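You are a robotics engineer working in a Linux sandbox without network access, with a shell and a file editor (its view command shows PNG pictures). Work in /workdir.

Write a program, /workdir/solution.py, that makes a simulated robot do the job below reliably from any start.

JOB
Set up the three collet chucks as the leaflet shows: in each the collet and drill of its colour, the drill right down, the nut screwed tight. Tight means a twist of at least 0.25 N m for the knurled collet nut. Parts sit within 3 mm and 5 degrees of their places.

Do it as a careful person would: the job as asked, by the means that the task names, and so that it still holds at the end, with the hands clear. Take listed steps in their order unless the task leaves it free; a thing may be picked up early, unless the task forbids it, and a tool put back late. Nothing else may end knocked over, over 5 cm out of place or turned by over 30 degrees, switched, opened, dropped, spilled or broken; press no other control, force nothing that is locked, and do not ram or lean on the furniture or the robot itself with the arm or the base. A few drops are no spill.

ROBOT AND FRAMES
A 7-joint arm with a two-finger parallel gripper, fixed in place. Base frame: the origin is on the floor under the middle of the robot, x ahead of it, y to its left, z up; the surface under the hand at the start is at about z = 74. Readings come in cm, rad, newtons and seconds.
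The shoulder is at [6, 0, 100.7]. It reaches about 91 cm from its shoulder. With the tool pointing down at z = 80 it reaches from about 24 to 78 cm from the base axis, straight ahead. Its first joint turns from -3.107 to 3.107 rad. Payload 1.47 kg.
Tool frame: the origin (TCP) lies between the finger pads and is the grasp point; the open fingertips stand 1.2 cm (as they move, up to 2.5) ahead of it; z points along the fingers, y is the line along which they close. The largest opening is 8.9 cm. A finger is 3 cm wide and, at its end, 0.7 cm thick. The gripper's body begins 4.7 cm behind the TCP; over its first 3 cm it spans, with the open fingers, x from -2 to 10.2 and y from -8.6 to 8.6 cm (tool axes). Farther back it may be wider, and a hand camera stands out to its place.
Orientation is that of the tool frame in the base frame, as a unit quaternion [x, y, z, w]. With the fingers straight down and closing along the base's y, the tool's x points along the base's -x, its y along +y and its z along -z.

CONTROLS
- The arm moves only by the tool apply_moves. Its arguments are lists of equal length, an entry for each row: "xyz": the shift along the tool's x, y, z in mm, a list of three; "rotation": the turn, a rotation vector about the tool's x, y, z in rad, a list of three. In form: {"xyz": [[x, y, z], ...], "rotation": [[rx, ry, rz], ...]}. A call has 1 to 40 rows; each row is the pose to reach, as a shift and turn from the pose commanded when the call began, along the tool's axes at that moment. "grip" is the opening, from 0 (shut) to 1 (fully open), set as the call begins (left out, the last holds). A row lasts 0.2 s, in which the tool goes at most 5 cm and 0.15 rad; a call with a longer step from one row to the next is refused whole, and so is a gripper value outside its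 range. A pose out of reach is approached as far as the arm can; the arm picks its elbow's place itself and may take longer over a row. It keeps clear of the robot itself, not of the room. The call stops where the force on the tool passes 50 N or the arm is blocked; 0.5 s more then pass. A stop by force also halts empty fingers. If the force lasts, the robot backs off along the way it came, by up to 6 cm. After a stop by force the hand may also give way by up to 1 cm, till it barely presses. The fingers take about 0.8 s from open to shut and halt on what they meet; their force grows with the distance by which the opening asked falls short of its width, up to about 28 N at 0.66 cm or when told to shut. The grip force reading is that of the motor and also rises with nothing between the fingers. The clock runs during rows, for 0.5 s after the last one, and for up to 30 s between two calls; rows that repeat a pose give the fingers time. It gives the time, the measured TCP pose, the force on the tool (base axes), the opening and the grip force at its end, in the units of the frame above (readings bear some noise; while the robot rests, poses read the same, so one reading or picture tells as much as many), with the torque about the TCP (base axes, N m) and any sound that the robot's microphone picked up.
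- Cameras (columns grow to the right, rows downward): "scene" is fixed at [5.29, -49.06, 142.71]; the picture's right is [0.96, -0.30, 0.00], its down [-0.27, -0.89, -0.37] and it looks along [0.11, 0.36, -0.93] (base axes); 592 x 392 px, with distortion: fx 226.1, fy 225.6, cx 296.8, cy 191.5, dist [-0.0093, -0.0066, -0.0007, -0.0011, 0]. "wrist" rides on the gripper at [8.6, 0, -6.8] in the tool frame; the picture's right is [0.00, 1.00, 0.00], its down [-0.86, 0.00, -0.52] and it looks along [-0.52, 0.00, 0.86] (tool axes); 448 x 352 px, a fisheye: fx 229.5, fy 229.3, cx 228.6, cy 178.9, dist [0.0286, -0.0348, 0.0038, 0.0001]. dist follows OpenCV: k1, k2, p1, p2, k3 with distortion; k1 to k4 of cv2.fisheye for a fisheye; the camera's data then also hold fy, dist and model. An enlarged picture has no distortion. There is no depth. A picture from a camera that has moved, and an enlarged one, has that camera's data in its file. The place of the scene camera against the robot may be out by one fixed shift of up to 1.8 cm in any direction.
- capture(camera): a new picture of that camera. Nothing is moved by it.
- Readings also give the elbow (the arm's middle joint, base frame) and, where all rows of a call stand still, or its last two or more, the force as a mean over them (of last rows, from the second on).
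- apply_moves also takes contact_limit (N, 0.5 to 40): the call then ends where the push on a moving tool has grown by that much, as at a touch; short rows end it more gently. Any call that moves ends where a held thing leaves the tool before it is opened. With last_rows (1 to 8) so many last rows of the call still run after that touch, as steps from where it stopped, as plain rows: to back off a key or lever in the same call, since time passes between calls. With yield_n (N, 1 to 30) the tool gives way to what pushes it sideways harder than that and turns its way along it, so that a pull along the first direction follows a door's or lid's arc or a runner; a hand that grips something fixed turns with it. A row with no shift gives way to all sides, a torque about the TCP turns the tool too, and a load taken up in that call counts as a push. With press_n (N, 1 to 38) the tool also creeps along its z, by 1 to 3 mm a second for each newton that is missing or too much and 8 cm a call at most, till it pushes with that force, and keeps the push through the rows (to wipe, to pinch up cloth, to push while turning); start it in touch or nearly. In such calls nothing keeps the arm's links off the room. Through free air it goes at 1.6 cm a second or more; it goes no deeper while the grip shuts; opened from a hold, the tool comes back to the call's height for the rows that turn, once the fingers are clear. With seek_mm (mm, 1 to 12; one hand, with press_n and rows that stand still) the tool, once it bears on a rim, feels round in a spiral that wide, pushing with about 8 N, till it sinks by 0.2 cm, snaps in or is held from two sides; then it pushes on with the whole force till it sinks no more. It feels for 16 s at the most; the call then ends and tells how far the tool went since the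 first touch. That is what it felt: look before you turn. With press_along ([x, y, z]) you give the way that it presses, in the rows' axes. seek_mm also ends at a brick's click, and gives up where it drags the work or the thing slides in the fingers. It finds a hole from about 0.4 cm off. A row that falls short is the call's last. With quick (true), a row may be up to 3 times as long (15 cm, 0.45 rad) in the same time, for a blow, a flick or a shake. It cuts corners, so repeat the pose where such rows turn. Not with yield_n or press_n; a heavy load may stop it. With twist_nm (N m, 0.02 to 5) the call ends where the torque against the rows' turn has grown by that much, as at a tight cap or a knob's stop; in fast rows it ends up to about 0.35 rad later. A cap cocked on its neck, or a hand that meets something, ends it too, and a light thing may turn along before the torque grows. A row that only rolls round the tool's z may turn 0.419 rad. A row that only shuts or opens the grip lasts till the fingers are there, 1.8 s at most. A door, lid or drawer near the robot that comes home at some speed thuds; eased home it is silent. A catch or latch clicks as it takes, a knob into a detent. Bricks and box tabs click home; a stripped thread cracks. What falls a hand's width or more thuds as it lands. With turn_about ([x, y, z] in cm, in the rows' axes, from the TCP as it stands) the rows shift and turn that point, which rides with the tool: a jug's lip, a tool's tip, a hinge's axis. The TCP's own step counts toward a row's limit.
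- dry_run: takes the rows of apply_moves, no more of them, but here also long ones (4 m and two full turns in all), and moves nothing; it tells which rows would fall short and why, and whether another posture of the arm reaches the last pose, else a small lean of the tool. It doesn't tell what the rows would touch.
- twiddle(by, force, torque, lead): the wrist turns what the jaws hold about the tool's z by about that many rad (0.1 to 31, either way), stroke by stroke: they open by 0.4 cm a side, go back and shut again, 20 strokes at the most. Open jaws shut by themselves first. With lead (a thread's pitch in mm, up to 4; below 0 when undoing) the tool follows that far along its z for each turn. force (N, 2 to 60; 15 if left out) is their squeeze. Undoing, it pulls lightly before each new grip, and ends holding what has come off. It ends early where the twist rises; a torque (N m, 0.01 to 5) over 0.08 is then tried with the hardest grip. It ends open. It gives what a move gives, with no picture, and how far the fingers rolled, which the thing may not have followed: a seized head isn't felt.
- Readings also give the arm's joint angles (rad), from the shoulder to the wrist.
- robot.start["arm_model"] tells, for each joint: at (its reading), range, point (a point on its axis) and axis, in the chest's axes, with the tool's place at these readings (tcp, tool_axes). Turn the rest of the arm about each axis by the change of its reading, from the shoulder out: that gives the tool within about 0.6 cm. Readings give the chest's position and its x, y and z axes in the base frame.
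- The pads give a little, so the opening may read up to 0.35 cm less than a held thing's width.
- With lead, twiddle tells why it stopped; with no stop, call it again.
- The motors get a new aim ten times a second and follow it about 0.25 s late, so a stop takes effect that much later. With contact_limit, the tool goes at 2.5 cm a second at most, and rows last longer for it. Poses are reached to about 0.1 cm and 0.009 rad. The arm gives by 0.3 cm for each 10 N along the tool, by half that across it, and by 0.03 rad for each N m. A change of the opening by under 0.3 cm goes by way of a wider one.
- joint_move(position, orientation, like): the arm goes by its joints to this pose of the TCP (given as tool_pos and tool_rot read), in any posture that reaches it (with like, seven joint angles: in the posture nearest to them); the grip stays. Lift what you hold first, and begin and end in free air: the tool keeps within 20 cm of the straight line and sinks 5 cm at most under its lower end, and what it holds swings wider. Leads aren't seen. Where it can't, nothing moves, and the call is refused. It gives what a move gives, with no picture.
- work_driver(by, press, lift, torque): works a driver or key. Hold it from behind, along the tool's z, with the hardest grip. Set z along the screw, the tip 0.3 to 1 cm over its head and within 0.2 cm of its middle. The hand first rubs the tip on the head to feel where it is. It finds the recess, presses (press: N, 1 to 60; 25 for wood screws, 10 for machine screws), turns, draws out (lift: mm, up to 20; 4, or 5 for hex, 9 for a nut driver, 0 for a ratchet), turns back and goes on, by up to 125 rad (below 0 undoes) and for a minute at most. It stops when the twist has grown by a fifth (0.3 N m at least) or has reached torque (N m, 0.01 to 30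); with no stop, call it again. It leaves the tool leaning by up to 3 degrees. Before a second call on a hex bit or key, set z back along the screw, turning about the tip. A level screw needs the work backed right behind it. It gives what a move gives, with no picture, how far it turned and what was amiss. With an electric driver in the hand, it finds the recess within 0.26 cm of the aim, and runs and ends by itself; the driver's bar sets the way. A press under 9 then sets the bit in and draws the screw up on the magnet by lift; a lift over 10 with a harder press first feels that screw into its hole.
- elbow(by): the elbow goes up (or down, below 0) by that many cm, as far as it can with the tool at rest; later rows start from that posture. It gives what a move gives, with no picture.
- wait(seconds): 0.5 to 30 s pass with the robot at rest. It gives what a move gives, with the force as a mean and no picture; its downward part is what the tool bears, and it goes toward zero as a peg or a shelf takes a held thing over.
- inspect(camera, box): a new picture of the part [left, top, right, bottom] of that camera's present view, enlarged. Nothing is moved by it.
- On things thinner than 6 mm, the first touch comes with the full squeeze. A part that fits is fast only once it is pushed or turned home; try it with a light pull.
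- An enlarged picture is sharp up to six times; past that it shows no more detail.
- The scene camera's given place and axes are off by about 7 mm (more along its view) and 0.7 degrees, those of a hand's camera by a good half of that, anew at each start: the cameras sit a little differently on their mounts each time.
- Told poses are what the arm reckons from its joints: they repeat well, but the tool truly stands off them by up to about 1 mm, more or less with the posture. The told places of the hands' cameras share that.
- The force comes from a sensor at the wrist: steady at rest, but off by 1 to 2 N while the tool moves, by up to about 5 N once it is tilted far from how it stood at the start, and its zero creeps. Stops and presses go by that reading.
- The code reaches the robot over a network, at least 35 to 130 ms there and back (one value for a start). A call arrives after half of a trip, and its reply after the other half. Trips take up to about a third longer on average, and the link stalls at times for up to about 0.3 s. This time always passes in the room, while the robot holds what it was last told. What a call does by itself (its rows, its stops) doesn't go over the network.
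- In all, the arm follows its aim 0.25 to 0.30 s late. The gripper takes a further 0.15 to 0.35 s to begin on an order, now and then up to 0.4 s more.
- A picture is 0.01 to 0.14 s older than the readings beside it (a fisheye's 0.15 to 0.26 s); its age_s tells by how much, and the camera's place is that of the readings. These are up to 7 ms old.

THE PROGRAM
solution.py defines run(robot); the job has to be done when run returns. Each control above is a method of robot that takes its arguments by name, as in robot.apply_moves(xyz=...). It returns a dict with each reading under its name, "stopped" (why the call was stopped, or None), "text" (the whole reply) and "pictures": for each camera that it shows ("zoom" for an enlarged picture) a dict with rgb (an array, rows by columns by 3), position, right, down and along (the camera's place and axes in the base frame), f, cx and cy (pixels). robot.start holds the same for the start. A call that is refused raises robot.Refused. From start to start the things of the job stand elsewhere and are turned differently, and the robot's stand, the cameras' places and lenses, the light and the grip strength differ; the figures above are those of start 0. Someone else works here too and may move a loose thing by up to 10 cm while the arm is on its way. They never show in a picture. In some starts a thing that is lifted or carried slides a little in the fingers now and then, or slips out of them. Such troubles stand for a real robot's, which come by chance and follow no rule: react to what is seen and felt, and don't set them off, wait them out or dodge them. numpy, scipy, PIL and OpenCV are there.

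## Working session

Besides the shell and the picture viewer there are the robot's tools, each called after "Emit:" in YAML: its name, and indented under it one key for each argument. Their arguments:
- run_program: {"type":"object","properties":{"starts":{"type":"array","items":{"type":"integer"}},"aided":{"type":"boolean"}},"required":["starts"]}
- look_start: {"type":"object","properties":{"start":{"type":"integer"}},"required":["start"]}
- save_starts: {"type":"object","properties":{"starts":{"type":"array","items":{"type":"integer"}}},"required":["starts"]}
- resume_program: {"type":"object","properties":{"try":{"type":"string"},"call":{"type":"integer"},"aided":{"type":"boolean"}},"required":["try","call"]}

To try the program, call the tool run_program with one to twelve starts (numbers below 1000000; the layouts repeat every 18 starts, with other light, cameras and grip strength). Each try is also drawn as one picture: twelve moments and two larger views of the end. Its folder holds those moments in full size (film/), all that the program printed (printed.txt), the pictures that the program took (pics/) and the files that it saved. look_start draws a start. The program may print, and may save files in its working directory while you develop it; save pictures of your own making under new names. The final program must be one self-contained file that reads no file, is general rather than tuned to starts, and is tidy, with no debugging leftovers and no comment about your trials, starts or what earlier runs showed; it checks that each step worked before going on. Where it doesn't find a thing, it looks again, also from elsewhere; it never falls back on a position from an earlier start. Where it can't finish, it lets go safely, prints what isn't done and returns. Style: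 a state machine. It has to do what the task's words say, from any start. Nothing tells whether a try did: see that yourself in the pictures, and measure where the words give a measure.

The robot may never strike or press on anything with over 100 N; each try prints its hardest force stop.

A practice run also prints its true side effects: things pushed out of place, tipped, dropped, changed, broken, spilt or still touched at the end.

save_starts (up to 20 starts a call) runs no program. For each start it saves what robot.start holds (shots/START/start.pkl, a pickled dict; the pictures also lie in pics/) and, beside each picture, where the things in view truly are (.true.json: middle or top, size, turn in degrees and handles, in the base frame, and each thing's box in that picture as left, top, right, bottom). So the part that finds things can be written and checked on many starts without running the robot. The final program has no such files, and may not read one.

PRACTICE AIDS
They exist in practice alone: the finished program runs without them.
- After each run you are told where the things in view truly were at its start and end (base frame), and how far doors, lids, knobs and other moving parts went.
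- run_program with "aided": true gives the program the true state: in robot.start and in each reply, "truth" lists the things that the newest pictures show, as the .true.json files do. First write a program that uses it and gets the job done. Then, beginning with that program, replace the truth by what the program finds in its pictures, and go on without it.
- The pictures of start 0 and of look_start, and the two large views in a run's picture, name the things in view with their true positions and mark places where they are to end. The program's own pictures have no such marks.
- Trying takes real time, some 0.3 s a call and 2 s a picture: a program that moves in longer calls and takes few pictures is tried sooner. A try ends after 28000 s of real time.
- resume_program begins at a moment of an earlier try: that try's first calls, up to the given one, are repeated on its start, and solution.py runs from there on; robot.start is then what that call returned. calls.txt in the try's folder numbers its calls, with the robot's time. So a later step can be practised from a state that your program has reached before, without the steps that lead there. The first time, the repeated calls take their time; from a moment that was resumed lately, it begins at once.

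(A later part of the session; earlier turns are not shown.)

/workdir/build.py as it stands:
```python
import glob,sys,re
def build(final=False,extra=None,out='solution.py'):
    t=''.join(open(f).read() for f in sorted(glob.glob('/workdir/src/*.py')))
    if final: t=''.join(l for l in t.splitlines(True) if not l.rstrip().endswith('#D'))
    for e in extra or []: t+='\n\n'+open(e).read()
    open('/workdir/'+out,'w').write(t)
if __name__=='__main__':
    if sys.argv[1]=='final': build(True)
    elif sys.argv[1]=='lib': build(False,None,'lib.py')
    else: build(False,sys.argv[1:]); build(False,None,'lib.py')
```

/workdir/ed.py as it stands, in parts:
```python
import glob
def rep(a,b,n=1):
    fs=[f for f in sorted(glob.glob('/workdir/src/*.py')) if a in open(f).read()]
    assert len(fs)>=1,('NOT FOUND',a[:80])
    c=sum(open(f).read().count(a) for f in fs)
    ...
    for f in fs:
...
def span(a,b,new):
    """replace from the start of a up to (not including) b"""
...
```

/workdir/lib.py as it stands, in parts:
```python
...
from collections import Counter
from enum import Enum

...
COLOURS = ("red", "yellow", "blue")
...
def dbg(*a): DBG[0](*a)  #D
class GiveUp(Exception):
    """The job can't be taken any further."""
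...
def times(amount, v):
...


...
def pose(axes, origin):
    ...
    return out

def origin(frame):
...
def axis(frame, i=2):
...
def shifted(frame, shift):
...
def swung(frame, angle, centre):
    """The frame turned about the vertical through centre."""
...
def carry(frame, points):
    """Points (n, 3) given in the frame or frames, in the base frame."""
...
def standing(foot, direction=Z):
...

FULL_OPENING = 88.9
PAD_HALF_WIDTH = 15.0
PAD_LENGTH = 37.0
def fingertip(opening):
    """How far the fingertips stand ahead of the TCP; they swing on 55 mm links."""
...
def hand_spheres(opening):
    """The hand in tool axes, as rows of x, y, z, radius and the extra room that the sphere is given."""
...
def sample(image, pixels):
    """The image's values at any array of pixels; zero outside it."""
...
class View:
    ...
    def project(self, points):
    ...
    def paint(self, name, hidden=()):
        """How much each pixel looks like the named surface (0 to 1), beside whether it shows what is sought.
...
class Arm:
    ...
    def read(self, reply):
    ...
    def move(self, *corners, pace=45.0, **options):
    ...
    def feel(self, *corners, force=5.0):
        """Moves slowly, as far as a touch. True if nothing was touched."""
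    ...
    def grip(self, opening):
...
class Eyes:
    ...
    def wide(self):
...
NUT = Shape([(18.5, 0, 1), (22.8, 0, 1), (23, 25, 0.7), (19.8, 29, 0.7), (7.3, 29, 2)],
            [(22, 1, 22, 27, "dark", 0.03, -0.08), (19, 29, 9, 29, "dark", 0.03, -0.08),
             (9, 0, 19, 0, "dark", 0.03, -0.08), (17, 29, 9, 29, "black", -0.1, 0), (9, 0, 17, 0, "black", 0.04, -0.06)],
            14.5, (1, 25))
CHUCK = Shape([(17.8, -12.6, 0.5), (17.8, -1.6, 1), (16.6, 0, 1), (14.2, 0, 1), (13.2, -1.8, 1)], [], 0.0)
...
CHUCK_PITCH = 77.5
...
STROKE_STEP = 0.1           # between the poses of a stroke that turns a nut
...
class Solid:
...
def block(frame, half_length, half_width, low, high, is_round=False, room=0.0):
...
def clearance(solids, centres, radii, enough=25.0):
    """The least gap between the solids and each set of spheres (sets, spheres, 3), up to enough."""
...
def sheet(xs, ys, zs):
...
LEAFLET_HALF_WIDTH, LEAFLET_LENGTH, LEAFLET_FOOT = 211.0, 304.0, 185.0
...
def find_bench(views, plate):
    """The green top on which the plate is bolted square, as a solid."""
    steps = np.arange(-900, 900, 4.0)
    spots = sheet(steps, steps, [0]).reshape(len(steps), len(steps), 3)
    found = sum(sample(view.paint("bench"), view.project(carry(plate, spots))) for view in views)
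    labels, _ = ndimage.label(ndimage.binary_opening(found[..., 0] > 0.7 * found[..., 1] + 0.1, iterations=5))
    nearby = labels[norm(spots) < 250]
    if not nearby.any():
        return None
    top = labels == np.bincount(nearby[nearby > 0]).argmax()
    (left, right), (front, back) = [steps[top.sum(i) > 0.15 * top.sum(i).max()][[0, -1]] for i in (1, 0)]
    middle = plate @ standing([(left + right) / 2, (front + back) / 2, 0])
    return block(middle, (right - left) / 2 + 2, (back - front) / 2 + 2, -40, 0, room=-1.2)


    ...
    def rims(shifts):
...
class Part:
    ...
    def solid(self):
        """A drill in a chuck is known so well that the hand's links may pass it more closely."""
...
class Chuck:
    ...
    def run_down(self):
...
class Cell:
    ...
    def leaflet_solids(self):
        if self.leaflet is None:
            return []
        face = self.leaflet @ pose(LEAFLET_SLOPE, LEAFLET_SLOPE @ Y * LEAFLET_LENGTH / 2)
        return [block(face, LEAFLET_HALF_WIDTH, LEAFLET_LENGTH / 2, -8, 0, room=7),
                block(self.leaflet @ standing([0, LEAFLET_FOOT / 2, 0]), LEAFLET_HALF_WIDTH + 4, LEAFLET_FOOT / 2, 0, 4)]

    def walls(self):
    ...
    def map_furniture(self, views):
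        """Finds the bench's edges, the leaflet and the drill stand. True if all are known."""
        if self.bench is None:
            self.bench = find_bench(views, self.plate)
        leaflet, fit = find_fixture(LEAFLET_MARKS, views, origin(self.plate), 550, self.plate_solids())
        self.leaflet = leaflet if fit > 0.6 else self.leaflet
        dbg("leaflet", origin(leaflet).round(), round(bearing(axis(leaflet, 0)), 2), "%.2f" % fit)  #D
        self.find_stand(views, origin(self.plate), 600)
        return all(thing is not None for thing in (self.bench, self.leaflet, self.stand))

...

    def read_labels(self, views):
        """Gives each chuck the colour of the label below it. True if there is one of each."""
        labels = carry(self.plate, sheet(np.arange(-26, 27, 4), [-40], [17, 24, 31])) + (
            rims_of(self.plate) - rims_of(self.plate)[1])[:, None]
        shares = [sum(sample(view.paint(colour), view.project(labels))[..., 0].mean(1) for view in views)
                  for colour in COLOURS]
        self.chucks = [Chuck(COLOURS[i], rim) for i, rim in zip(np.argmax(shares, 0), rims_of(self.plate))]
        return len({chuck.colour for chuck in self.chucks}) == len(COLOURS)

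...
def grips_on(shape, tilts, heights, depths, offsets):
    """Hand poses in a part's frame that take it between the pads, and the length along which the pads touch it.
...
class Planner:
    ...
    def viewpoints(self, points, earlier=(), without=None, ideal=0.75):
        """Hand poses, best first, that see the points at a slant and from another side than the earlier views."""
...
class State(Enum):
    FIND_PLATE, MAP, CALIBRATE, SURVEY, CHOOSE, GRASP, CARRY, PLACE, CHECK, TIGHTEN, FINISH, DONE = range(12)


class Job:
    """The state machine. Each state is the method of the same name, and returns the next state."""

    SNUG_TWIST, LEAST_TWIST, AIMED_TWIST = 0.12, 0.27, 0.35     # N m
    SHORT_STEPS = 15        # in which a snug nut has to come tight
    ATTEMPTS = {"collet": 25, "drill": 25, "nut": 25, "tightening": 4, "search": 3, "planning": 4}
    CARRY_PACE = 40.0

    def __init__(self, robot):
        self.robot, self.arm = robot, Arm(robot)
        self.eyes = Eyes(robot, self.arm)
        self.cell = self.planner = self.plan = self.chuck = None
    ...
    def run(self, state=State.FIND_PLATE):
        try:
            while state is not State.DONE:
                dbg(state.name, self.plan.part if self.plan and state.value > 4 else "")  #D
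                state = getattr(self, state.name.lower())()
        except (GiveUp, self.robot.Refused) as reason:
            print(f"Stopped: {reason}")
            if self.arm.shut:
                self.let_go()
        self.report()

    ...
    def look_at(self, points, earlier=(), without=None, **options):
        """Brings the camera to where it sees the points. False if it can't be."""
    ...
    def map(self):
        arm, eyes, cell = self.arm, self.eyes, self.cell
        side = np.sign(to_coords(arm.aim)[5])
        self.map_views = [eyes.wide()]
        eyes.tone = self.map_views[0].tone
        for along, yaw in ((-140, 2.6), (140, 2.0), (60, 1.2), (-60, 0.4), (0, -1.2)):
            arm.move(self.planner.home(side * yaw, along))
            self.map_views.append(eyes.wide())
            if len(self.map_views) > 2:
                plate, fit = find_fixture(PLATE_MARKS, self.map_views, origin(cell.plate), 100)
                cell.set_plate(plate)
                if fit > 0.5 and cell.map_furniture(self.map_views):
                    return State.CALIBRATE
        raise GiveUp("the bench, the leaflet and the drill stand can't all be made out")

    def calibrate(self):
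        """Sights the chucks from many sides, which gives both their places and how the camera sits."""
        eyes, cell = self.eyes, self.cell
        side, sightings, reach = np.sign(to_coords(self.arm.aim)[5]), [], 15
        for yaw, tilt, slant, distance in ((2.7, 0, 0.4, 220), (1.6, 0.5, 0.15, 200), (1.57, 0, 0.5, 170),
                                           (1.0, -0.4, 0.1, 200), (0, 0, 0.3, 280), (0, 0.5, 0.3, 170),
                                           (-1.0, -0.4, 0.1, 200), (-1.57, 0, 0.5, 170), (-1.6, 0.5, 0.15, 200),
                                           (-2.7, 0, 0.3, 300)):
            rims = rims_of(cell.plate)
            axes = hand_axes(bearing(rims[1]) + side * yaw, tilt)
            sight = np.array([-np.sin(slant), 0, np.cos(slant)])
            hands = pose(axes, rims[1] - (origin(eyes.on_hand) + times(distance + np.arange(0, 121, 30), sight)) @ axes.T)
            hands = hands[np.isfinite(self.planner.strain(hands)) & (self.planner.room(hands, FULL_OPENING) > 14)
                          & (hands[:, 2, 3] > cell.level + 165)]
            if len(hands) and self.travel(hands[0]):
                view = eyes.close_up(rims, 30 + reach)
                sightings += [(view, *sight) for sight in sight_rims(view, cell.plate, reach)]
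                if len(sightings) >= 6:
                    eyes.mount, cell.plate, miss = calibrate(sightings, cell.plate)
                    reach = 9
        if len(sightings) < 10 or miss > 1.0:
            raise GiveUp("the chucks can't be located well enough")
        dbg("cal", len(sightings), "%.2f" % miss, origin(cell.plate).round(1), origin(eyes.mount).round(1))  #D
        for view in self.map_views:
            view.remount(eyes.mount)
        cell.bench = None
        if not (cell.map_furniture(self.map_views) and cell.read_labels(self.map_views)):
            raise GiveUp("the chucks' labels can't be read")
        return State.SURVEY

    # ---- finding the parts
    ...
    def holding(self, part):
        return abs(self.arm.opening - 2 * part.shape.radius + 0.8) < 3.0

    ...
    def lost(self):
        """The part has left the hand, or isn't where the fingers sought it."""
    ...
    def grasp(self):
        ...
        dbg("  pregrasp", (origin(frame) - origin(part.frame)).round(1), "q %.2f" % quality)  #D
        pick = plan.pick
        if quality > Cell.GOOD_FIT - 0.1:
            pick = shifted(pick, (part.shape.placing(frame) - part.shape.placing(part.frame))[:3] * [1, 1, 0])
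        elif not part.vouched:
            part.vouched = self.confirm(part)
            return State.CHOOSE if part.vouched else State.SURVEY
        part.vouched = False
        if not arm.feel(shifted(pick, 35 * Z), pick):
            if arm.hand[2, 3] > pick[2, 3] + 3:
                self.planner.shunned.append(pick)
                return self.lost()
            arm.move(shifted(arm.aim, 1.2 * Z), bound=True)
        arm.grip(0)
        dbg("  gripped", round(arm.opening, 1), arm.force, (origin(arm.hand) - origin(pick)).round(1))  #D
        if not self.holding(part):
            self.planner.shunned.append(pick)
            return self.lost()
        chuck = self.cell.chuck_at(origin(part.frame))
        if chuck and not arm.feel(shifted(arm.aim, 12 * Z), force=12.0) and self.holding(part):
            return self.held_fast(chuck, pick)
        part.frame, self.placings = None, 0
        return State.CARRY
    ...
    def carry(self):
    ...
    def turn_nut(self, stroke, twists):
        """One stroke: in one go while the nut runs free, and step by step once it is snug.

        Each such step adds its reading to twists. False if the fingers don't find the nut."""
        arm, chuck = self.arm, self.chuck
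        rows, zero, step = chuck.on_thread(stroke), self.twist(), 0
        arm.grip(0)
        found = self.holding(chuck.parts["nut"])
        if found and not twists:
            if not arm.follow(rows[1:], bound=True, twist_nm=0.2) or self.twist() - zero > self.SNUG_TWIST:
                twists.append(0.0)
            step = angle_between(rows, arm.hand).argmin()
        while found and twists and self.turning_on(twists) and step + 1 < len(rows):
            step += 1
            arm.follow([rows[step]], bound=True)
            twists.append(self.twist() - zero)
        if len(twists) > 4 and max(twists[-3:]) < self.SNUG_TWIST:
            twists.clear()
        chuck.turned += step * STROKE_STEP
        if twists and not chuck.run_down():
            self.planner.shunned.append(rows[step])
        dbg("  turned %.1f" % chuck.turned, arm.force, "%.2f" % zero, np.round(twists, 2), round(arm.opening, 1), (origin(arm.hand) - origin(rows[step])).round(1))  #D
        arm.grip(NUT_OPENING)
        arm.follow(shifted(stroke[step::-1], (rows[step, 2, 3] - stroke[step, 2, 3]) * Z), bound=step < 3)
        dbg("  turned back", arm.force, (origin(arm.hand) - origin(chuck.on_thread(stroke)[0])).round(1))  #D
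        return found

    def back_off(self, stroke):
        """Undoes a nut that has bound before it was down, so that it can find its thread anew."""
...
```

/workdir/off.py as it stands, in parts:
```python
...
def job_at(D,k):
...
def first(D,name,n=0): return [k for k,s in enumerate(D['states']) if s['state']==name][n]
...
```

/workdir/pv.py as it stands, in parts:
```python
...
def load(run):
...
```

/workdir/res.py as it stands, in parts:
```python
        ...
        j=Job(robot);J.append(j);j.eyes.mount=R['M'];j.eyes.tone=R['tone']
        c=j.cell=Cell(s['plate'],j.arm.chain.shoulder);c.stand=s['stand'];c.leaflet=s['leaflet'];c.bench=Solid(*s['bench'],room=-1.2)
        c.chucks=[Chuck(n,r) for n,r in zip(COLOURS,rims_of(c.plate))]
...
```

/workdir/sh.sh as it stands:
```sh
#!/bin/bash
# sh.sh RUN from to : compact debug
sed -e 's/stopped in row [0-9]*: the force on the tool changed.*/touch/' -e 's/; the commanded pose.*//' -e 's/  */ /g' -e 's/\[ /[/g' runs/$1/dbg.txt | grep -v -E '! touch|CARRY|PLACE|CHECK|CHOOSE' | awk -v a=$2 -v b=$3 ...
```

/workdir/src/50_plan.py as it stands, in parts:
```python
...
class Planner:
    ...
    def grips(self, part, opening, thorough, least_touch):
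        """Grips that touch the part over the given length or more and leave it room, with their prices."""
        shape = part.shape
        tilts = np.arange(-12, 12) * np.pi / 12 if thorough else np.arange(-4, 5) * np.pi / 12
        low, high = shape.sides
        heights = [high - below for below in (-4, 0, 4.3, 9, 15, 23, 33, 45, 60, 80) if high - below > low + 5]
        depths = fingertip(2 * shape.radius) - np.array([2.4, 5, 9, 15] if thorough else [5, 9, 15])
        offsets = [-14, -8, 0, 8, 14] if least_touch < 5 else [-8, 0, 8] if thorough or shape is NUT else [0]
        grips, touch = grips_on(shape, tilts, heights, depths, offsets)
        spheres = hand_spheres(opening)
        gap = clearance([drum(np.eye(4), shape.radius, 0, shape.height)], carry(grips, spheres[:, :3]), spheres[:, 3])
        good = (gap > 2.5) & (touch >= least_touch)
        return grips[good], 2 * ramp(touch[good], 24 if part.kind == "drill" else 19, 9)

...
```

```bash
cd /workdir && cp -r src src_v2 && cat > an.sh <<'EOF'
#!/bin/bash
for r in runs/$1*/; do echo "== $r $(tail -1 $r/dbg.txt | sed 's/  */ /g')"; sed -e 's/  */ /g; s/\[ /[/g' $r/dbg.txt | awk '/GRASP/{p=$4" "$5} /LOST/{print $0,p; l=1} l&&/ fit .*q 0.[5-9]/{print; l=0} /sought|redirect|NO PLAN|passed its|blocked|reach|crack/{print $0,p} /(confirm|pregrasp|inhand).*q (0.[0-4]|-)/{print $0,p}' | cut -c1-120; done
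EOF
chmod +x an.sh; ./an.sh 027; python3 t18.py '027*'
```

```text
== runs/027_start1/  926.2 p81 real 668 cpu 60
 121.7 p32 LOST 0.0 [-243. -69. 107.] red collet
 165.0 p46 fit red collet [558.6 132.4 740.5] [0. -0. 1.] q 0.84 True
 500.2 p68 LOST 0.0 [-9. -110. 86.] nut 
 526.7 p75 fit nut [490. -30.4 740.5] [0. -0. 1.] q 0.81 True
== runs/027_start10/ 1065.0 p98 real 737 cpu 71
 171.8 p36 pregrasp [0.3 -0.1 -0. ] q 0.00 yellow collet
 175.3 p37 confirm yellow collet [0.1 -0. -0. ] q 0.00 yellow collet
 178.5 p38 confirm yellow collet [-0.2 -0. -0. ] q 0.00 yellow collet
 242.7 p53 sought [-0.7 -0. -1. ] [0.2 -0.5 -0.2] 25.9 yellow collet
 260.4 p55 LOST 0.0 [80. -63. 161.] blue collet
 297.3 p67 fit blue collet [543. -317.1 781. ] [0. -0. -1.] q 0.83 True
 833.7 p89 LOST 0.0 [10. -115. 85.] nut 
 855.3 p95 fit nut [476. -86.5 740. ] [0. -0. 1.] q 0.86 True
== runs/027_start12/ 1356.8 p140 real 881 cpu 119
 174.1 p37 LOST 0.0 [-273. -83. 107.] yellow collet
 224.1 p50 fit yellow collet [505.7 -209.8 754. ] [-0.67 0.74 -0. ] q 0.82 True
 301.5 p57 LOST 0.0 [-82. -1. 232.] red drill
 409.6 p82 fit red drill [323.3 29.3 745. ] [0.98 -0.21 0. ] q 0.66 True
 449.3 p83 LOST 0.0 [134. -209. 51.] red drill
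 510.3 p97 fit red drill [85.7 -515.9 745. ] [0.97 -0.22 -0. ] q 0.84 True
 525.6 p98 LOST 0.0 [73. -112. 30.] red drill
 583.5 p112 fit red drill [87.6 -508.1 745. ] [0.98 -0.22 0. ] q 0.84 True
 651.5 p119 pregrasp [0.6 0. 0. ] q 0.49 blue drill
1069.1 p128 LOST 0.0 [-396. -83. 86.] nut 
1097.4 p134 fit nut [673.7 -373. 767.9] [0.01 0.01 -1. ] q 0.87 True
== runs/027_start13/  801.2 p58 real 584 cpu 45
== runs/027_start15/  889.2 p69 real 652 cpu 54
 289.8 p52 LOST 0.0 [-145. 152. 34.] nut 
 323.2 p60 fit nut [714.4 104.8 740.9] [0. 0. 1.] q 0.86 True
== runs/027_start17/ 1072.2 p105 real 734 cpu 73
 135.5 p32 LOST 0.0 [-78. -63. 161.] red collet
 175.9 p46 fit red collet [464.6 47.6 753.7] [0.68 -0.73 0. ] q 0.82 True
 196.7 p47 LOST 0.0 [-77. -121. 100.] red collet
 247.4 p61 fit red collet [465.1 -90. 753.7] [-0.57 0.82 0. ] q 0.82 True
 423.9 p80 LOST 0.0 [-75. -84. 168.] nut 
 457.0 p88 fit nut [500.4 116.5 740. ] [0.01 -0.02 1. ] q 0.91 True
 631.6 p92 LOST 0.0 [-276. -58. 86.] nut 
 657.9 p99 fit nut [713.6 290.8 740.7] [0. 0. 1.] q 0.84 True
== runs/027_start4/  972.6 p73 real 676 cpu 74
 105.0 p24 confirm nut [-1.3 1.3 -0.3] q 0.10 
 110.5 p25 confirm nut [-2.9 1.9 -0.1] q 0.07 
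 228.4 p44 inhand [0.8 0. 2.1] [-0.002 -0.001 -0.002] q 0.47 red drill
 239.6 p44 sought [4.5 -0. -1.6] [-0.4 -0.4 2.5] 8.0 red drill
 290.6 p49 LOST 0.0 [80. -13. 249.] blue drill
 338.9 p61 fit blue drill [171.2 -433.3 746.9] [0.97 -0.24 -0. ] q 0.73 True
== runs/027_start9/  895.2 p60 real 636 cpu 48
027_start1 red [-31.  -43.7] -0.44 6.9 19 fz [0 0 0 0 0] z -0.2 xy 1.0 19.3 [0.   0.42]
027_start1 yellow [-32.8 -54.4] -0.33 3.8 11 fz [0 0 0 0 0 0 0] z -0.2 xy 1.1 19.6 [0.   0.47]
027_start1 blue [-44.6 -63.4] -0.44 8.5 12 fz [ 0  0 -1  0  0  0  0] z 0.0 xy 1.2 19.3 [0.  0.4]
027_start10 red [-35.  -43.7] -0.44 8.8 18 fz [ 0  0  0  0 -1] z 0.3 xy 0.8 19.4 [0.   0.43]
027_start10 yellow [-32.8 -54.4] -0.33 3.8 11 fz [0 0 0 0 0 0 0] z -0.6 xy 1.1 19.4 [0.   0.06 0.26 0.42]
027_start10 blue [-44.6 -63.4] -0.44 8.5 12 fz [-1  0 -1  0  0  0  0] z -0.0 xy 1.0 19.5 [0.   0.21 0.   0.37]
027_start12 red [-28.9 -43.1] -0.33 5.2 21 fz [0 0 0 1 1] z 0.1 xy 0.9 19.2 [0.  0.4]
027_start12 yellow [-32.8 -54.4] -0.33 3.5 12 fz [0 1 1 1 0 0 1] z -0.3 xy 0.8 19.4 [0.   0.17 0.43]
027_start12 blue [-44.6 -63.4] -0.44 8.5 11 fz [0 0 0 0 1 0 1] z 0.3 xy 0.9 19.4 [0.   0.42]
027_start13 red [-35.3 -43.4] -0.44 8.8 22 fz [0 0 0 0] z 0.6 xy 0.7 19.2 [0.   0.44]
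027_start13 yellow [-32.7 -54.5] -0.33 3.8 12 fz [0 0 0 0 0 0 0] z -0.4 xy 0.7 19.5 [0.   0.39]
027_start13 blue [-44.5 -63.4] -0.44 8.5 16 fz [0 0 0 0 0 0] z 0.5 xy 0.9 19.3 [0.   0.27 0.34 0.57]
027_start15 red [-35.1 -43.6] -0.44 8.8 24 fz [0 0 0 0] z 0.3 xy 0.8 19.4 [0.   0.29 0.41]
027_start15 yellow [-32.7 -54.5] -0.33 3.8 13 fz [0 0 0 0 0 0] z 0.1 xy 0.9 19.5 [0.   0.42]
027_start15 blue [-44.7 -63.3] -0.44 7.7 24 fz [0 0 0 0 0] z 0.1 xy 1.4 19.4 [0.   0.53]
027_start17 red [-35.1 -43.6] -0.44 8.8 24 fz [ 0 -1  0 -1] z -0.1 xy 0.5 19.4 [0.   0.29 0.45]
027_start17 yellow [-32.7 -54.5] -0.33 3.8 13 fz [-1 -1 -1  0  0  0] z -0.1 xy 1.0 19.3 [0.   0.44]
027_start17 blue [-44.7 -63.3] -0.44 7.7 24 fz [-1  0 -1 -1 -1] z 0.5 xy 1.7 19.0 [ 0.    0.04  0.04  0.01  0.03 -0.03 -0.01 -0.01 -0.06 -0.04 -0.07 -0.02 -0.03  0.07  0.18]
027_start17 blue [-44.7 -63.3] -0.44 7.7 20 fz [-1 -1] z 0.5 xy 0.3 19.3 [0.   0.39]
027_start4 red [-28.9 -43.1] -0.33 5.2 20 fz [0 0 1 0 0] z 0.1 xy 0.7 19.4 [0.   0.42]
027_start4 yellow [-32.8 -54.4] -0.33 3.5 12 fz [0 0 0 0 0 1 0] z 0.2 xy 0.8 19.3 [0.   0.31 0.49]
027_start4 blue [-44.6 -63.4] -0.44 8.5 11 fz [0 0 0 0 0 0 0] z 0.6 xy 1.2 19.5 [0.   0.29 0.24 0.05 0.38]
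027_start9 red [-31.  -43.7] -0.44 6.9 19 fz [-1 -1 -1 -1 -1] z 0.4 xy 0.7 19.4 [0.   0.29 0.28 0.22 0.4 ]
027_start9 yellow [-32.8 -54.4] -0.33 3.8 11 fz [-1 -1 -1 -1 -1 -1 -1] z 0.6 xy 1.0 19.3 [0.   0.41]
027_start9 blue [-44.6 -63.4] -0.44 8.5 12 fz [0 0 0 1 0 0 1] z -0.1 xy 1.2 19.5 [0.   0.21 0.33 0.45]
```

```bash
cd /workdir && python3 -c "
import build;build.build(True,None,'final.py')" && awk 'length>120{print FILENAME":"FNR": "$0}' final.py; python3 -m pyflakes final.py 2>&1 | head; python3 - <<'EOF'
import re,ast
t=open('/workdir/final.py').read()
names=set()
for n in ast.walk(ast.parse(t)):
    if isinstance(n,(ast.FunctionDef,ast.ClassDef)): names.add(n.name)
    if isinstance(n,ast.Name) and isinstance(n.ctx,ast.Store): names.add(n.id)
    if isinstance(n,ast.Attribute) and isinstance(n.ctx,ast.Store): names.add(n.attr)
    if isinstance(n,ast.arg): names.add(n.arg)
print([n for n in names if len(re.findall(r'\b'+n+r'\b',t))<2])
print(len(t.splitlines()))
EOF
./sh.sh 027_start12 505 530 | tail -8; ./sh.sh 027_start17 900 1072 200 | grep -v back | head -30
```

```text
final.py:711:              (9, 0, 19, 0, "dark", 0.03, -0.08), (17, 29, 9, 29, "black", -0.1, 0), (9, 0, 17, 0, "black", 0.04, -0.06)],
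final.py:992:         self.plate = plate if axis(plate, 1) @ (origin(plate) - self.shoulder) > 0 else swung(plate, np.pi, origin(plate))
final.py:1016:         solids = [block(self.plate, 146, 46, 0, 9), block(self.plate, 140, 36, 9, 14), block(self.plate, 118, 41, 0, 46)]
final.py:1029:                 block(self.leaflet @ standing([0, LEAFLET_FOOT / 2, 0]), LEAFLET_HALF_WIDTH + 4, LEAFLET_FOOT / 2, 0, 4)]
final.py:1484:         grips, touch = grips_on(NUT, [-0.55, -0.44, -0.33, 0, 0.33, 0.44, 0.55, 0.7], [16, 20], [12, 15], [-9, -5, 0, 5, 9])
final.py:1614:             hands = pose(axes, rims[1] - (origin(eyes.on_hand) + times(distance + np.arange(0, 121, 30), sight)) @ axes.T)
python3.13: No module named pyflakes
['grasp', 'check', 'find_plate', 'survey', 'finish', 'choose', '__str__', 'tighten']
1923
 510.3 p97 fit red drill [85.7 -515.9 745. ] [0.97 -0.22 -0. ] q 0.84 True
 510.3 p97 plan True 14 0 4.8 grip [-22. 0. 83.] pick [0. 0. 1.04] place [0. -1.57 1. ] 4
 510.3 p97 GRASP red drill
 520.2 p98 pregrasp [0.5 0. -0.1] q 0.81
 525.6 p98 gripped 0.0 [-0.8 0.1 5.9] [0.2 -2. 4.2]
 525.6 p98 LOST 0.0 [73. -112. 30.]
 529.0 p98 SURVEY 
 914.9 p105 turned 3.8 [-3.5 -3.8 -0.7] -0.08 [] 45.6 [-0.1 -0.8 0. ]
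 927.2 p105 turned 6.2 [-4.9 -3.5 0.7] -0.10 [0.] 45.6 [-1.1 -1.1 0.3]
 948.1 p105 turned 7.6 [-5.7 -3.7 0.4] -0.12 [] 45.2 [-0.2 -1.2 0.2]
 960.7 p105 turned 10.0 [-5.3 -3.7 3. ] -0.13 [0.] 46.0 [-1.4 -1.6 0.8]
 981.6 p105 turned 11.4 [-3.7 -5.3 -0.2] -0.13 [] 46.0 [0.1 -1.4 0.5]
 994.4 p105 turned 13.8 [-6.1 -5.3 1.2] -0.12 [0.] 45.6 [-1.3 -1.4 0.2]
1015.9 p105 turned 15.2 [-1.7 -5. 0.8] -0.14 [] 45.6 [0.2 -1.7 1. ]
1028.3 p105 turned 17.6 [-2.4 -4.4 1.2] -0.11 [0.] 45.2 [-1.2 -1.6 0.7]
1049.9 p105 turned 19.0 [-3.5 -4.6 -0.2] -0.13 [0. 0.04 0.04 0.01 0.03 -0.03 -0.01 -0.01 -0.06 -0.04 -0.07 -0.02 -0.03 0.07 0.18] 45.2 [0.1 -1.7 0.2]
1055.9 p105 TIGHTEN nut
1055.9 p105 stroke 20 0 2.9 [623.27 -65.77 852.6 -0.05 0.44 0.22] [0.42 -0.14 -1.76] gap 7.7
1065.7 p105 ! stopped in row 3: the torque grew by the amount asked
1066.5 p105 turned 19.3 [0. -2.9 -0.7] -0.10 [0. 0.39] 46.0 [0.5 -0.5 0.3]
1070.4 p105 FINISH nut
```

```bash
cd /workdir && awk '$1>519 && $1<527 || $1>583 && $1<610' runs/027_start12/dbg.txt | cut -c1-260; grep -E '^[0-9]+ 52[0-6]\.' runs/027_start12/calls.txt | cut -c1-200
cat > h2.py <<'EOF'
def hook(j,robot):
    j.chuck=[k for k in j.cell.chucks if 'nut' in k.parts][-1]
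    Job.AIMED_TWIST=3.0;Job.SHORT_STEPS=25
    Job.choose=lambda self:State.DONE
EOF
grep TIGHTEN runs/027_start13/dbg.txt; python3 res.py 027_start13 0 TIGHTEN h2.py
```

```text
 520.2 p98   pregrasp [ 0.5  0.  -0.1] q 0.81
 525.6 p98   gripped 0.0 [-0.8  0.1  5.9] [ 0.2 -2.   4.2]
 525.6 p98   LOST 0.0 [  73. -112.   30.]
 583.5 p112   fit red drill [  87.6 -508.1  745. ] [ 0.98 -0.22  0.  ] q 0.84 True
 583.5 p112 CHOOSE 
 583.5 p112   plan True 14 0 5.1 grip [22.  0. 83.] pick [-0.  -0.  -2.1] place [-0.41 -1.52 -2.41] 4
 583.5 p112 GRASP red drill
 593.4 p113   pregrasp [ 0.3 -0.1 -0.2] q 0.83
 598.4 p113   gripped 7.6 [-0.5 -0.2  0.8] [-0.1 -0.2  0. ]
 598.4 p113 CARRY red drill
 603.6 p113 PLACE red drill
 604.8 p114   inhand [ 0.3  0.1 -0.8] [ 0.    -0.     0.001] q 0.72
 609.5 p114    ! stopped in row 17: the force on the tool changed by as much as was asked; the commanded pose now lies on the row's line, as far along as the tool got []
 609.5 p114   down [-1.5  0.7 -1.9] [-1.7  0.1 -0.6] 0.0
322 520.2 s wait
323 520.3 s inspect
324 523.6 s apply_moves
325 525.6 s apply_moves
 286.5 p52 TIGHTEN nut
 445.3 p55 TIGHTEN nut
 640.5 p58 TIGHTEN nut
286.5 ['188 286.5 s wait', '189 286.5 s inspect']
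```

```bash
cd /workdir && python3 - <<'EOF'
from ed import *
rep('-40, 0, room=-1.2)','-40, 0, room=-2.9)')
rep('"""The green top on which the plate is bolted square, as a solid."""','"""The green top on which the plate is bolted square, as a solid that the fingertips may graze."""')
rep('[2.4, 5, 9, 15] if thorough','[3, 4, 5, 9, 15] if thorough')
rep('''        if not arm.feel(shifted(pick, 35 * Z), pick):
            if arm.hand[2, 3] > pick[2, 3] + 3:
                self.planner.shunned.append(pick)
                return self.lost()
            arm.move(shifted(arm.aim, 1.2 * Z), bound=True)
        arm.grip(0)
''','''        arm.feel(shifted(pick, 35 * Z), pick)
        if arm.hand[2, 3] < pick[2, 3] + 3:
            arm.grip(0)
''')
rep('return abs(self.arm.opening - 2 * part.shape.radius + 0.8) < 3.0','return self.arm.shut and abs(self.arm.opening - 2 * part.shape.radius + 0.8) < 3.0')
EOF
sed -i 's/room=-1.2/room=-2.9/' off.py res.py; grep -n "touch\[good\]" -B3 -A2 src/50_plan.py; python3 res.py 027_start13 0 TIGHTEN h2.py
```

```text
174-        spheres = hand_spheres(opening)
175-        gap = clearance([drum(np.eye(4), shape.radius, 0, shape.height)], carry(grips, spheres[:, :3]), spheres[:, 3])
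176-        good = (gap > 2.5) & (touch >= least_touch)
177:        return grips[good], 2 * ramp(touch[good], 24 if part.kind == "drill" else 19, 9)
178-
179-    def transfer(self, part, targets, chuck=None):
286.5 ['188 286.5 s wait', '189 286.5 s inspect']
```

Emit:
resume_program:
  try: "027_start13"
  call: 189
  aided: true

```text
start 13: the program ran to its end; ended at 445 s after 68 calls; force stops 0; side effects: none; picture: runs/028_start13/film.png
truly, at the start (base frame, cm): red-banded collet middle [55.3, 21.1, 76.0], turned 33.0 degrees; red-banded drill middle [54.9, -45.1, 79.3], turned -127.0 degrees; yellow-banded collet middle [49.6, 33.6, 76.0], turned 162.0 degrees; yellow-banded drill middle [61.6, -36.3, 79.9], turned -127.0 degrees; blue-banded collet middle [41.9, 4.6, 76.0], turned 101.0 degrees; blue-banded drill middle [58.2, -40.7, 80.4], turned -127.0 degrees; knurled collet nut middle [70.8, -3.2, 75.4], turned -24.0 degrees; knurled collet nut middle [73.7, 4.6, 75.4], turned -51.0 degrees; knurled collet nut middle [75.0, 26.7, 75.4], turned -95.0 degrees; drill stand middle [58.2, -40.7, 75.6], turned -127.0 degrees
truly, at the end (base frame, cm): red-banded collet middle [61.0, -1.2, 83.2], turned 5.0 degrees; red-banded drill middle [61.0, -1.2, 85.9], turned -90.0 degrees; yellow-banded collet middle [61.0, -9.0, 83.2], turned 119.0 degrees; yellow-banded drill middle [61.0, -9.0, 86.5], turned -106.0 degrees; blue-banded collet middle [61.0, -16.8, 83.2], turned 77.0 degrees; blue-banded drill middle [61.0, -16.8, 87.0], turned -106.0 degrees; knurled collet nut middle [61.0, -1.2, 84.3], turned -49.0 degrees; knurled collet nut middle [73.7, 4.6, 75.4], turned -51.0 degrees; leaflet middle [93.7, -3.5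, 87.3], turned -100.0 degrees; drill stand middle [58.2, -40.5, 75.6], turned -127.0 degrees
Not done at the yellow chuck: nut, tightening. 
Not done at the blue chuck: nut, tightening.
```

```bash
cd /workdir && cut -c1-260 runs/028_start13/dbg.txt | grep -v back | tail -9
```

```text
 357.8 p0   turned 11.0 [-0.3  1.9 -0.2] -0.01 [] 45.5 [0.1 0.2 0.1]
 370.9 p0   turned 13.2 [ 0.   2.3 -0.1] -0.04 [] 45.2 [0.3 0.3 0.3]
 384.4 p0   turned 15.4 [-0.4  1.5 -0.2] -0.00 [] 46.0 [-0.2  0.3  0.2]
 397.8 p0   turned 17.6 [0.2 2.  2. ] -0.01 [] 45.2 [0.6 0.2 0.6]
 409.9 p0    ! stopped in row 17: the torque grew by the amount asked; the commanded pose is now the measured one []
 415.6 p0   turned 19.8 [-1.7  1.9  0.7] -0.03 [0.   0.38 0.59 0.23 0.06 0.44 0.43 0.27] 46.0 [0.2 0.7 0.2]
 437.8 p0   turned 21.5 [-4.7 -0.5  1.5] -0.00 [0.   0.38 0.59 0.23 0.06 0.44 0.43 0.27 0.48 0.24 0.13 0.3  0.51 0.1  0.06 0.22 0.5  0.36 0.05 0.28 0.55 0.42 0.22 0.25 0.58] 45.5 [-0.9 -0.2  0.3]
 444.6 p0 CHOOSE 
 444.6 p0 real 106 cpu 3
```

```bash
cd /workdir && python3 - <<'EOF'
from ed import *
rep('= 0.12, 0.27, 0.35 ','= 0.12, 0.33, 0.45 ')
span('        if len(twists) > 4 and max(twists[-3:])','        dbg("  turned %.1f"','''        chuck.turned += step * STROKE_STEP
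        if chuck.run_down():
            free = len(twists) > 4 and max(twists[-3:]) < self.SNUG_TWIST
        else:
            free = max(twists, default=0) < self.LEAST_TWIST
        if free:
            twists.clear()
        elif not chuck.run_down():
            self.planner.shunned.append(rows[step])
''')
rep('''(19, 29, 9, 29, "dark", 0.03, -0.08),
             (9, 0, 19, 0, "dark", 0.03, -0.08), (17, 29, 9, 29, "black", -0.1, 0), (9, 0, 17, 0, "black", 0.04, -0.06)],''','''(19, 29, 9, 29, "dark", 0.03, -0.08),
             (9, 0, 19, 0, "dark", 0.03, -0.08), (17, 29, 9, 29, "black", -0.1, 0),
             (9, 0, 17, 0, "black", 0.04, -0.06)],''')
rep('''        self.plate = plate if axis(plate, 1) @ (origin(plate) - self.shoulder) > 0 else swung(plate, np.pi, origin(plate))
''','''        outward = axis(plate, 1) @ (origin(plate) - self.shoulder) > 0
        self.plate = plate if outward else swung(plate, np.pi, origin(plate))
''')
rep('''        solids = [block(self.plate, 146, 46, 0, 9), block(self.plate, 140, 36, 9, 14), block(self.plate, 118, 41, 0, 46)]
''','''        solids = [block(self.plate, *step) for step in ((146, 46, 0, 9), (140, 36, 9, 14), (118, 41, 0, 46))]
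''')
rep('''        return [block(face, LEAFLET_HALF_WIDTH, LEAFLET_LENGTH / 2, -8, 0, room=7),
                block(self.leaflet @ standing([0, LEAFLET_FOOT / 2, 0]), LEAFLET_HALF_WIDTH + 4, LEAFLET_FOOT / 2, 0, 4)]
''','''        foot = self.leaflet @ standing(Y * LEAFLET_FOOT / 2)
        return [block(face, LEAFLET_HALF_WIDTH, LEAFLET_LENGTH / 2, -8, 0, room=7),
                block(foot, LEAFLET_HALF_WIDTH + 4, LEAFLET_FOOT / 2, 0, 4)]
''')
rep('''        grips, touch = grips_on(NUT, [-0.55, -0.44, -0.33, 0, 0.33, 0.44, 0.55, 0.7], [16, 20], [12, 15], [-9, -5, 0, 5, 9])
''','''        tilts = [-0.55, -0.44, -0.33, 0, 0.33, 0.44, 0.55, 0.7]
        grips, touch = grips_on(NUT, tilts, [16, 20], [12, 15], [-9, -5, 0, 5, 9])
''')
rep('''            sight = np.array([-np.sin(slant), 0, np.cos(slant)])
            hands = pose(axes, rims[1] - (origin(eyes.on_hand) + times(distance + np.arange(0, 121, 30), sight)) @ axes.T)
''','''            sights = times(distance + np.arange(0, 121, 30), np.cos(slant) * Z - np.sin(slant) * X)
            hands = pose(axes, rims[1] - (origin(eyes.on_hand) + sights) @ axes.T)
''')
rep('''        cell.bench = None
        if not (cell.map_furniture(self.map_views) and cell.read_labels(self.map_views)):
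            raise GiveUp("the chucks' labels can't be read")
        return State.SURVEY
''','''        cell.map_furniture(self.map_views)
        return State.READ_LABELS

    def read_labels(self):
        views = []
        while not self.cell.read_labels(views or self.map_views):
            if len(views) == 3 or not self.look_at(self.cell.labels()[:, 0], views):
                raise GiveUp("the chucks' labels can't be read")
            views.append(self.eyes.wide())
        return State.SURVEY
''')
rep('''        if self.bench is None:
            self.bench = find_bench(views, self.plate)
''','''        self.bench = find_bench(views, self.plate) or self.bench
''')
span('    def read_labels(self, views):','        self.chucks = [Chuck(COLOURS[i]','''    def labels(self):
        """Points on the label below each chuck."""
        spots = sheet(np.arange(-26, 27, 4), [-40], [17, 24, 31])
        return carry(self.plate, spots + times([[-CHUCK_PITCH], [0], [CHUCK_PITCH]], X))

    def read_labels(self, views):
        """Gives each chuck the colour of its label. True if there is one of each."""
        shares = [sum(sample(view.paint(colour), view.project(self.labels()))[..., 0].mean(1) for view in views)
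                  for colour in COLOURS]
''')
rep('''    FIND_PLATE, MAP, CALIBRATE, SURVEY, CHOOSE, GRASP, CARRY, PLACE, CHECK, TIGHTEN, FINISH, DONE = range(12)
''','''    FIND_PLATE = auto()     # the plate with the chucks, roughly
    MAP = auto()            # the bench, the leaflet and the drill stand
    CALIBRATE = auto()      # the chucks' exact places and the hand camera's mount
    READ_LABELS = auto()    # the chucks' colours
    SURVEY = auto()         # the loose parts; entered again whenever one goes missing
    CHOOSE = auto()         # the next step, and a plan for it
    GRASP = auto()
    CARRY = auto()
    PLACE = auto()          # in a chuck, or on the bench in order to take a better grip
    CHECK = auto()
    TIGHTEN = auto()
    FINISH = auto()
    DONE = auto()
''')
rep('from enum import Enum','from enum import Enum, auto')
rep('state.value > 4 else','state.value > 6 else')
rep('''FULL_OPENING = 88.9
''','''# ---------------------------------------------------------------- the hand's shape

FULL_OPENING = 88.9
''')
EOF
python3 build.py dev.py; export OMP_NUM_THREADS=1; python3 t28.py 18,33,35,90,45 > /tmp/a.txt 2>&1 & python3 t28.py 68,105,0,1,2,3 > /tmp/b.txt 2>&1; wait; cat /tmp/a.txt /tmp/b.txt; python3 - <<'EOF'
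from off import *
D=load('027_start4');j=job_at(D,first(D,'CHOOSE'));print(j.cell.read_labels(views(D,[3,4,5])),[k.colour for k in j.cell.chucks],len(j.planner.viewpoints(j.cell.labels()[:,0])))
EOF
```

```text
18 13 red drill [ 403. -112.] [0.6 0.8 0. ] 0 OK 12s
33 13 red drill [-19.  87.] [-0.8 -0.6  0. ] 0 OK 19s
35 1 red drill [191.  88.] [-0.5  0.9  0. ] 0 OK 17s
90 9 red drill [  19. -112.] [0.6 0.8 0. ] 0 OK 13s
45 13 blue drill [91. 67.] [1.  0.2 0. ] 0 OK 26s
68 7 yellow drill [-148.   79.] [ 1. -0.  0.] -0 OK 21s
105 4 blue drill [238.  97.] [0.8 0.6 0. ] -0 OK 17s
0 12 blue drill [ 156. -142.] [-0.7  0.7  0. ] OK 7s
1 7 yellow drill [ -55. -105.] [-1.  -0.2  0. ] OK 5s
2 12 blue collet [  49. -107.] [0. 0. 1.] OK 1s
3 12 red collet [ -48. -226.] [ 0.4 -0.9  0. ] OK 9s
True ['red', 'yellow', 'blue'] 60
```

```bash
cd /workdir && python3 - <<'EOF'
from ed import *
span('        depths = fingertip(2 * shape.radius) - np.array([3, 4','        spheres = hand_spheres(opening)\n        gap = clearance([drum','''        bites, offsets = [4, 9, 15] if thorough else [5, 9, 15], [-8, 0, 8] if thorough or shape is NUT else [0]
        if least_touch < 5:
            bites, offsets = bites + [2.5], offsets + [-14, 14]
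        grips, touch = grips_on(shape, tilts, heights, fingertip(2 * shape.radius) - np.array(bites), offsets)
''')
EOF
python3 build.py dev.py; export OMP_NUM_THREADS=1; timeout 200 python3 t28.py 120 140 > /tmp/a.txt 2>&1 & timeout 200 python3 t28.py 140 160 > /tmp/b.txt 2>&1; wait; cat /tmp/a.txt /tmp/b.txt | grep -E 'drill|FAIL|rror'
```

```text
121 4 blue drill [  96. -266.] [0.5 0.9 0. ] OK 3s
128 10 blue drill [  20. -162.] [ 0.5 -0.9  0. ] OK 3s
129 8 red drill [ -70. -280.] [1.  0.2 0. ] OK 2s
130 10 yellow drill [  9. -95.] [-0.5 -0.9  0. ] OK 2s
131 6 blue drill [167.  11.] [-0.1  1.   0. ] 0 OK 11s
135 7 yellow drill [ -12. -235.] [-0.9  0.4  0. ] OK 2s
138 9 blue drill [ 190. -155.] [ 0.8 -0.6  0. ] OK 2s
139 6 red drill [-197.  -69.] [-1. -0.  0.] OK 4s
143 13 red drill [ 273. -147.] [-0.7 -0.8  0. ] OK 2s
145 7 blue drill [ 89. -82.] [-1.  -0.2  0. ] OK 3s
148 1 blue drill [ 168. -182.] [-1.  -0.3  0. ] OK 3s
151 10 yellow drill [ -79. -163.] [-0.1 -1.   0. ] OK 3s
154 4 blue drill [168. -50.] [0.1 1.  0. ] OK 3s
```

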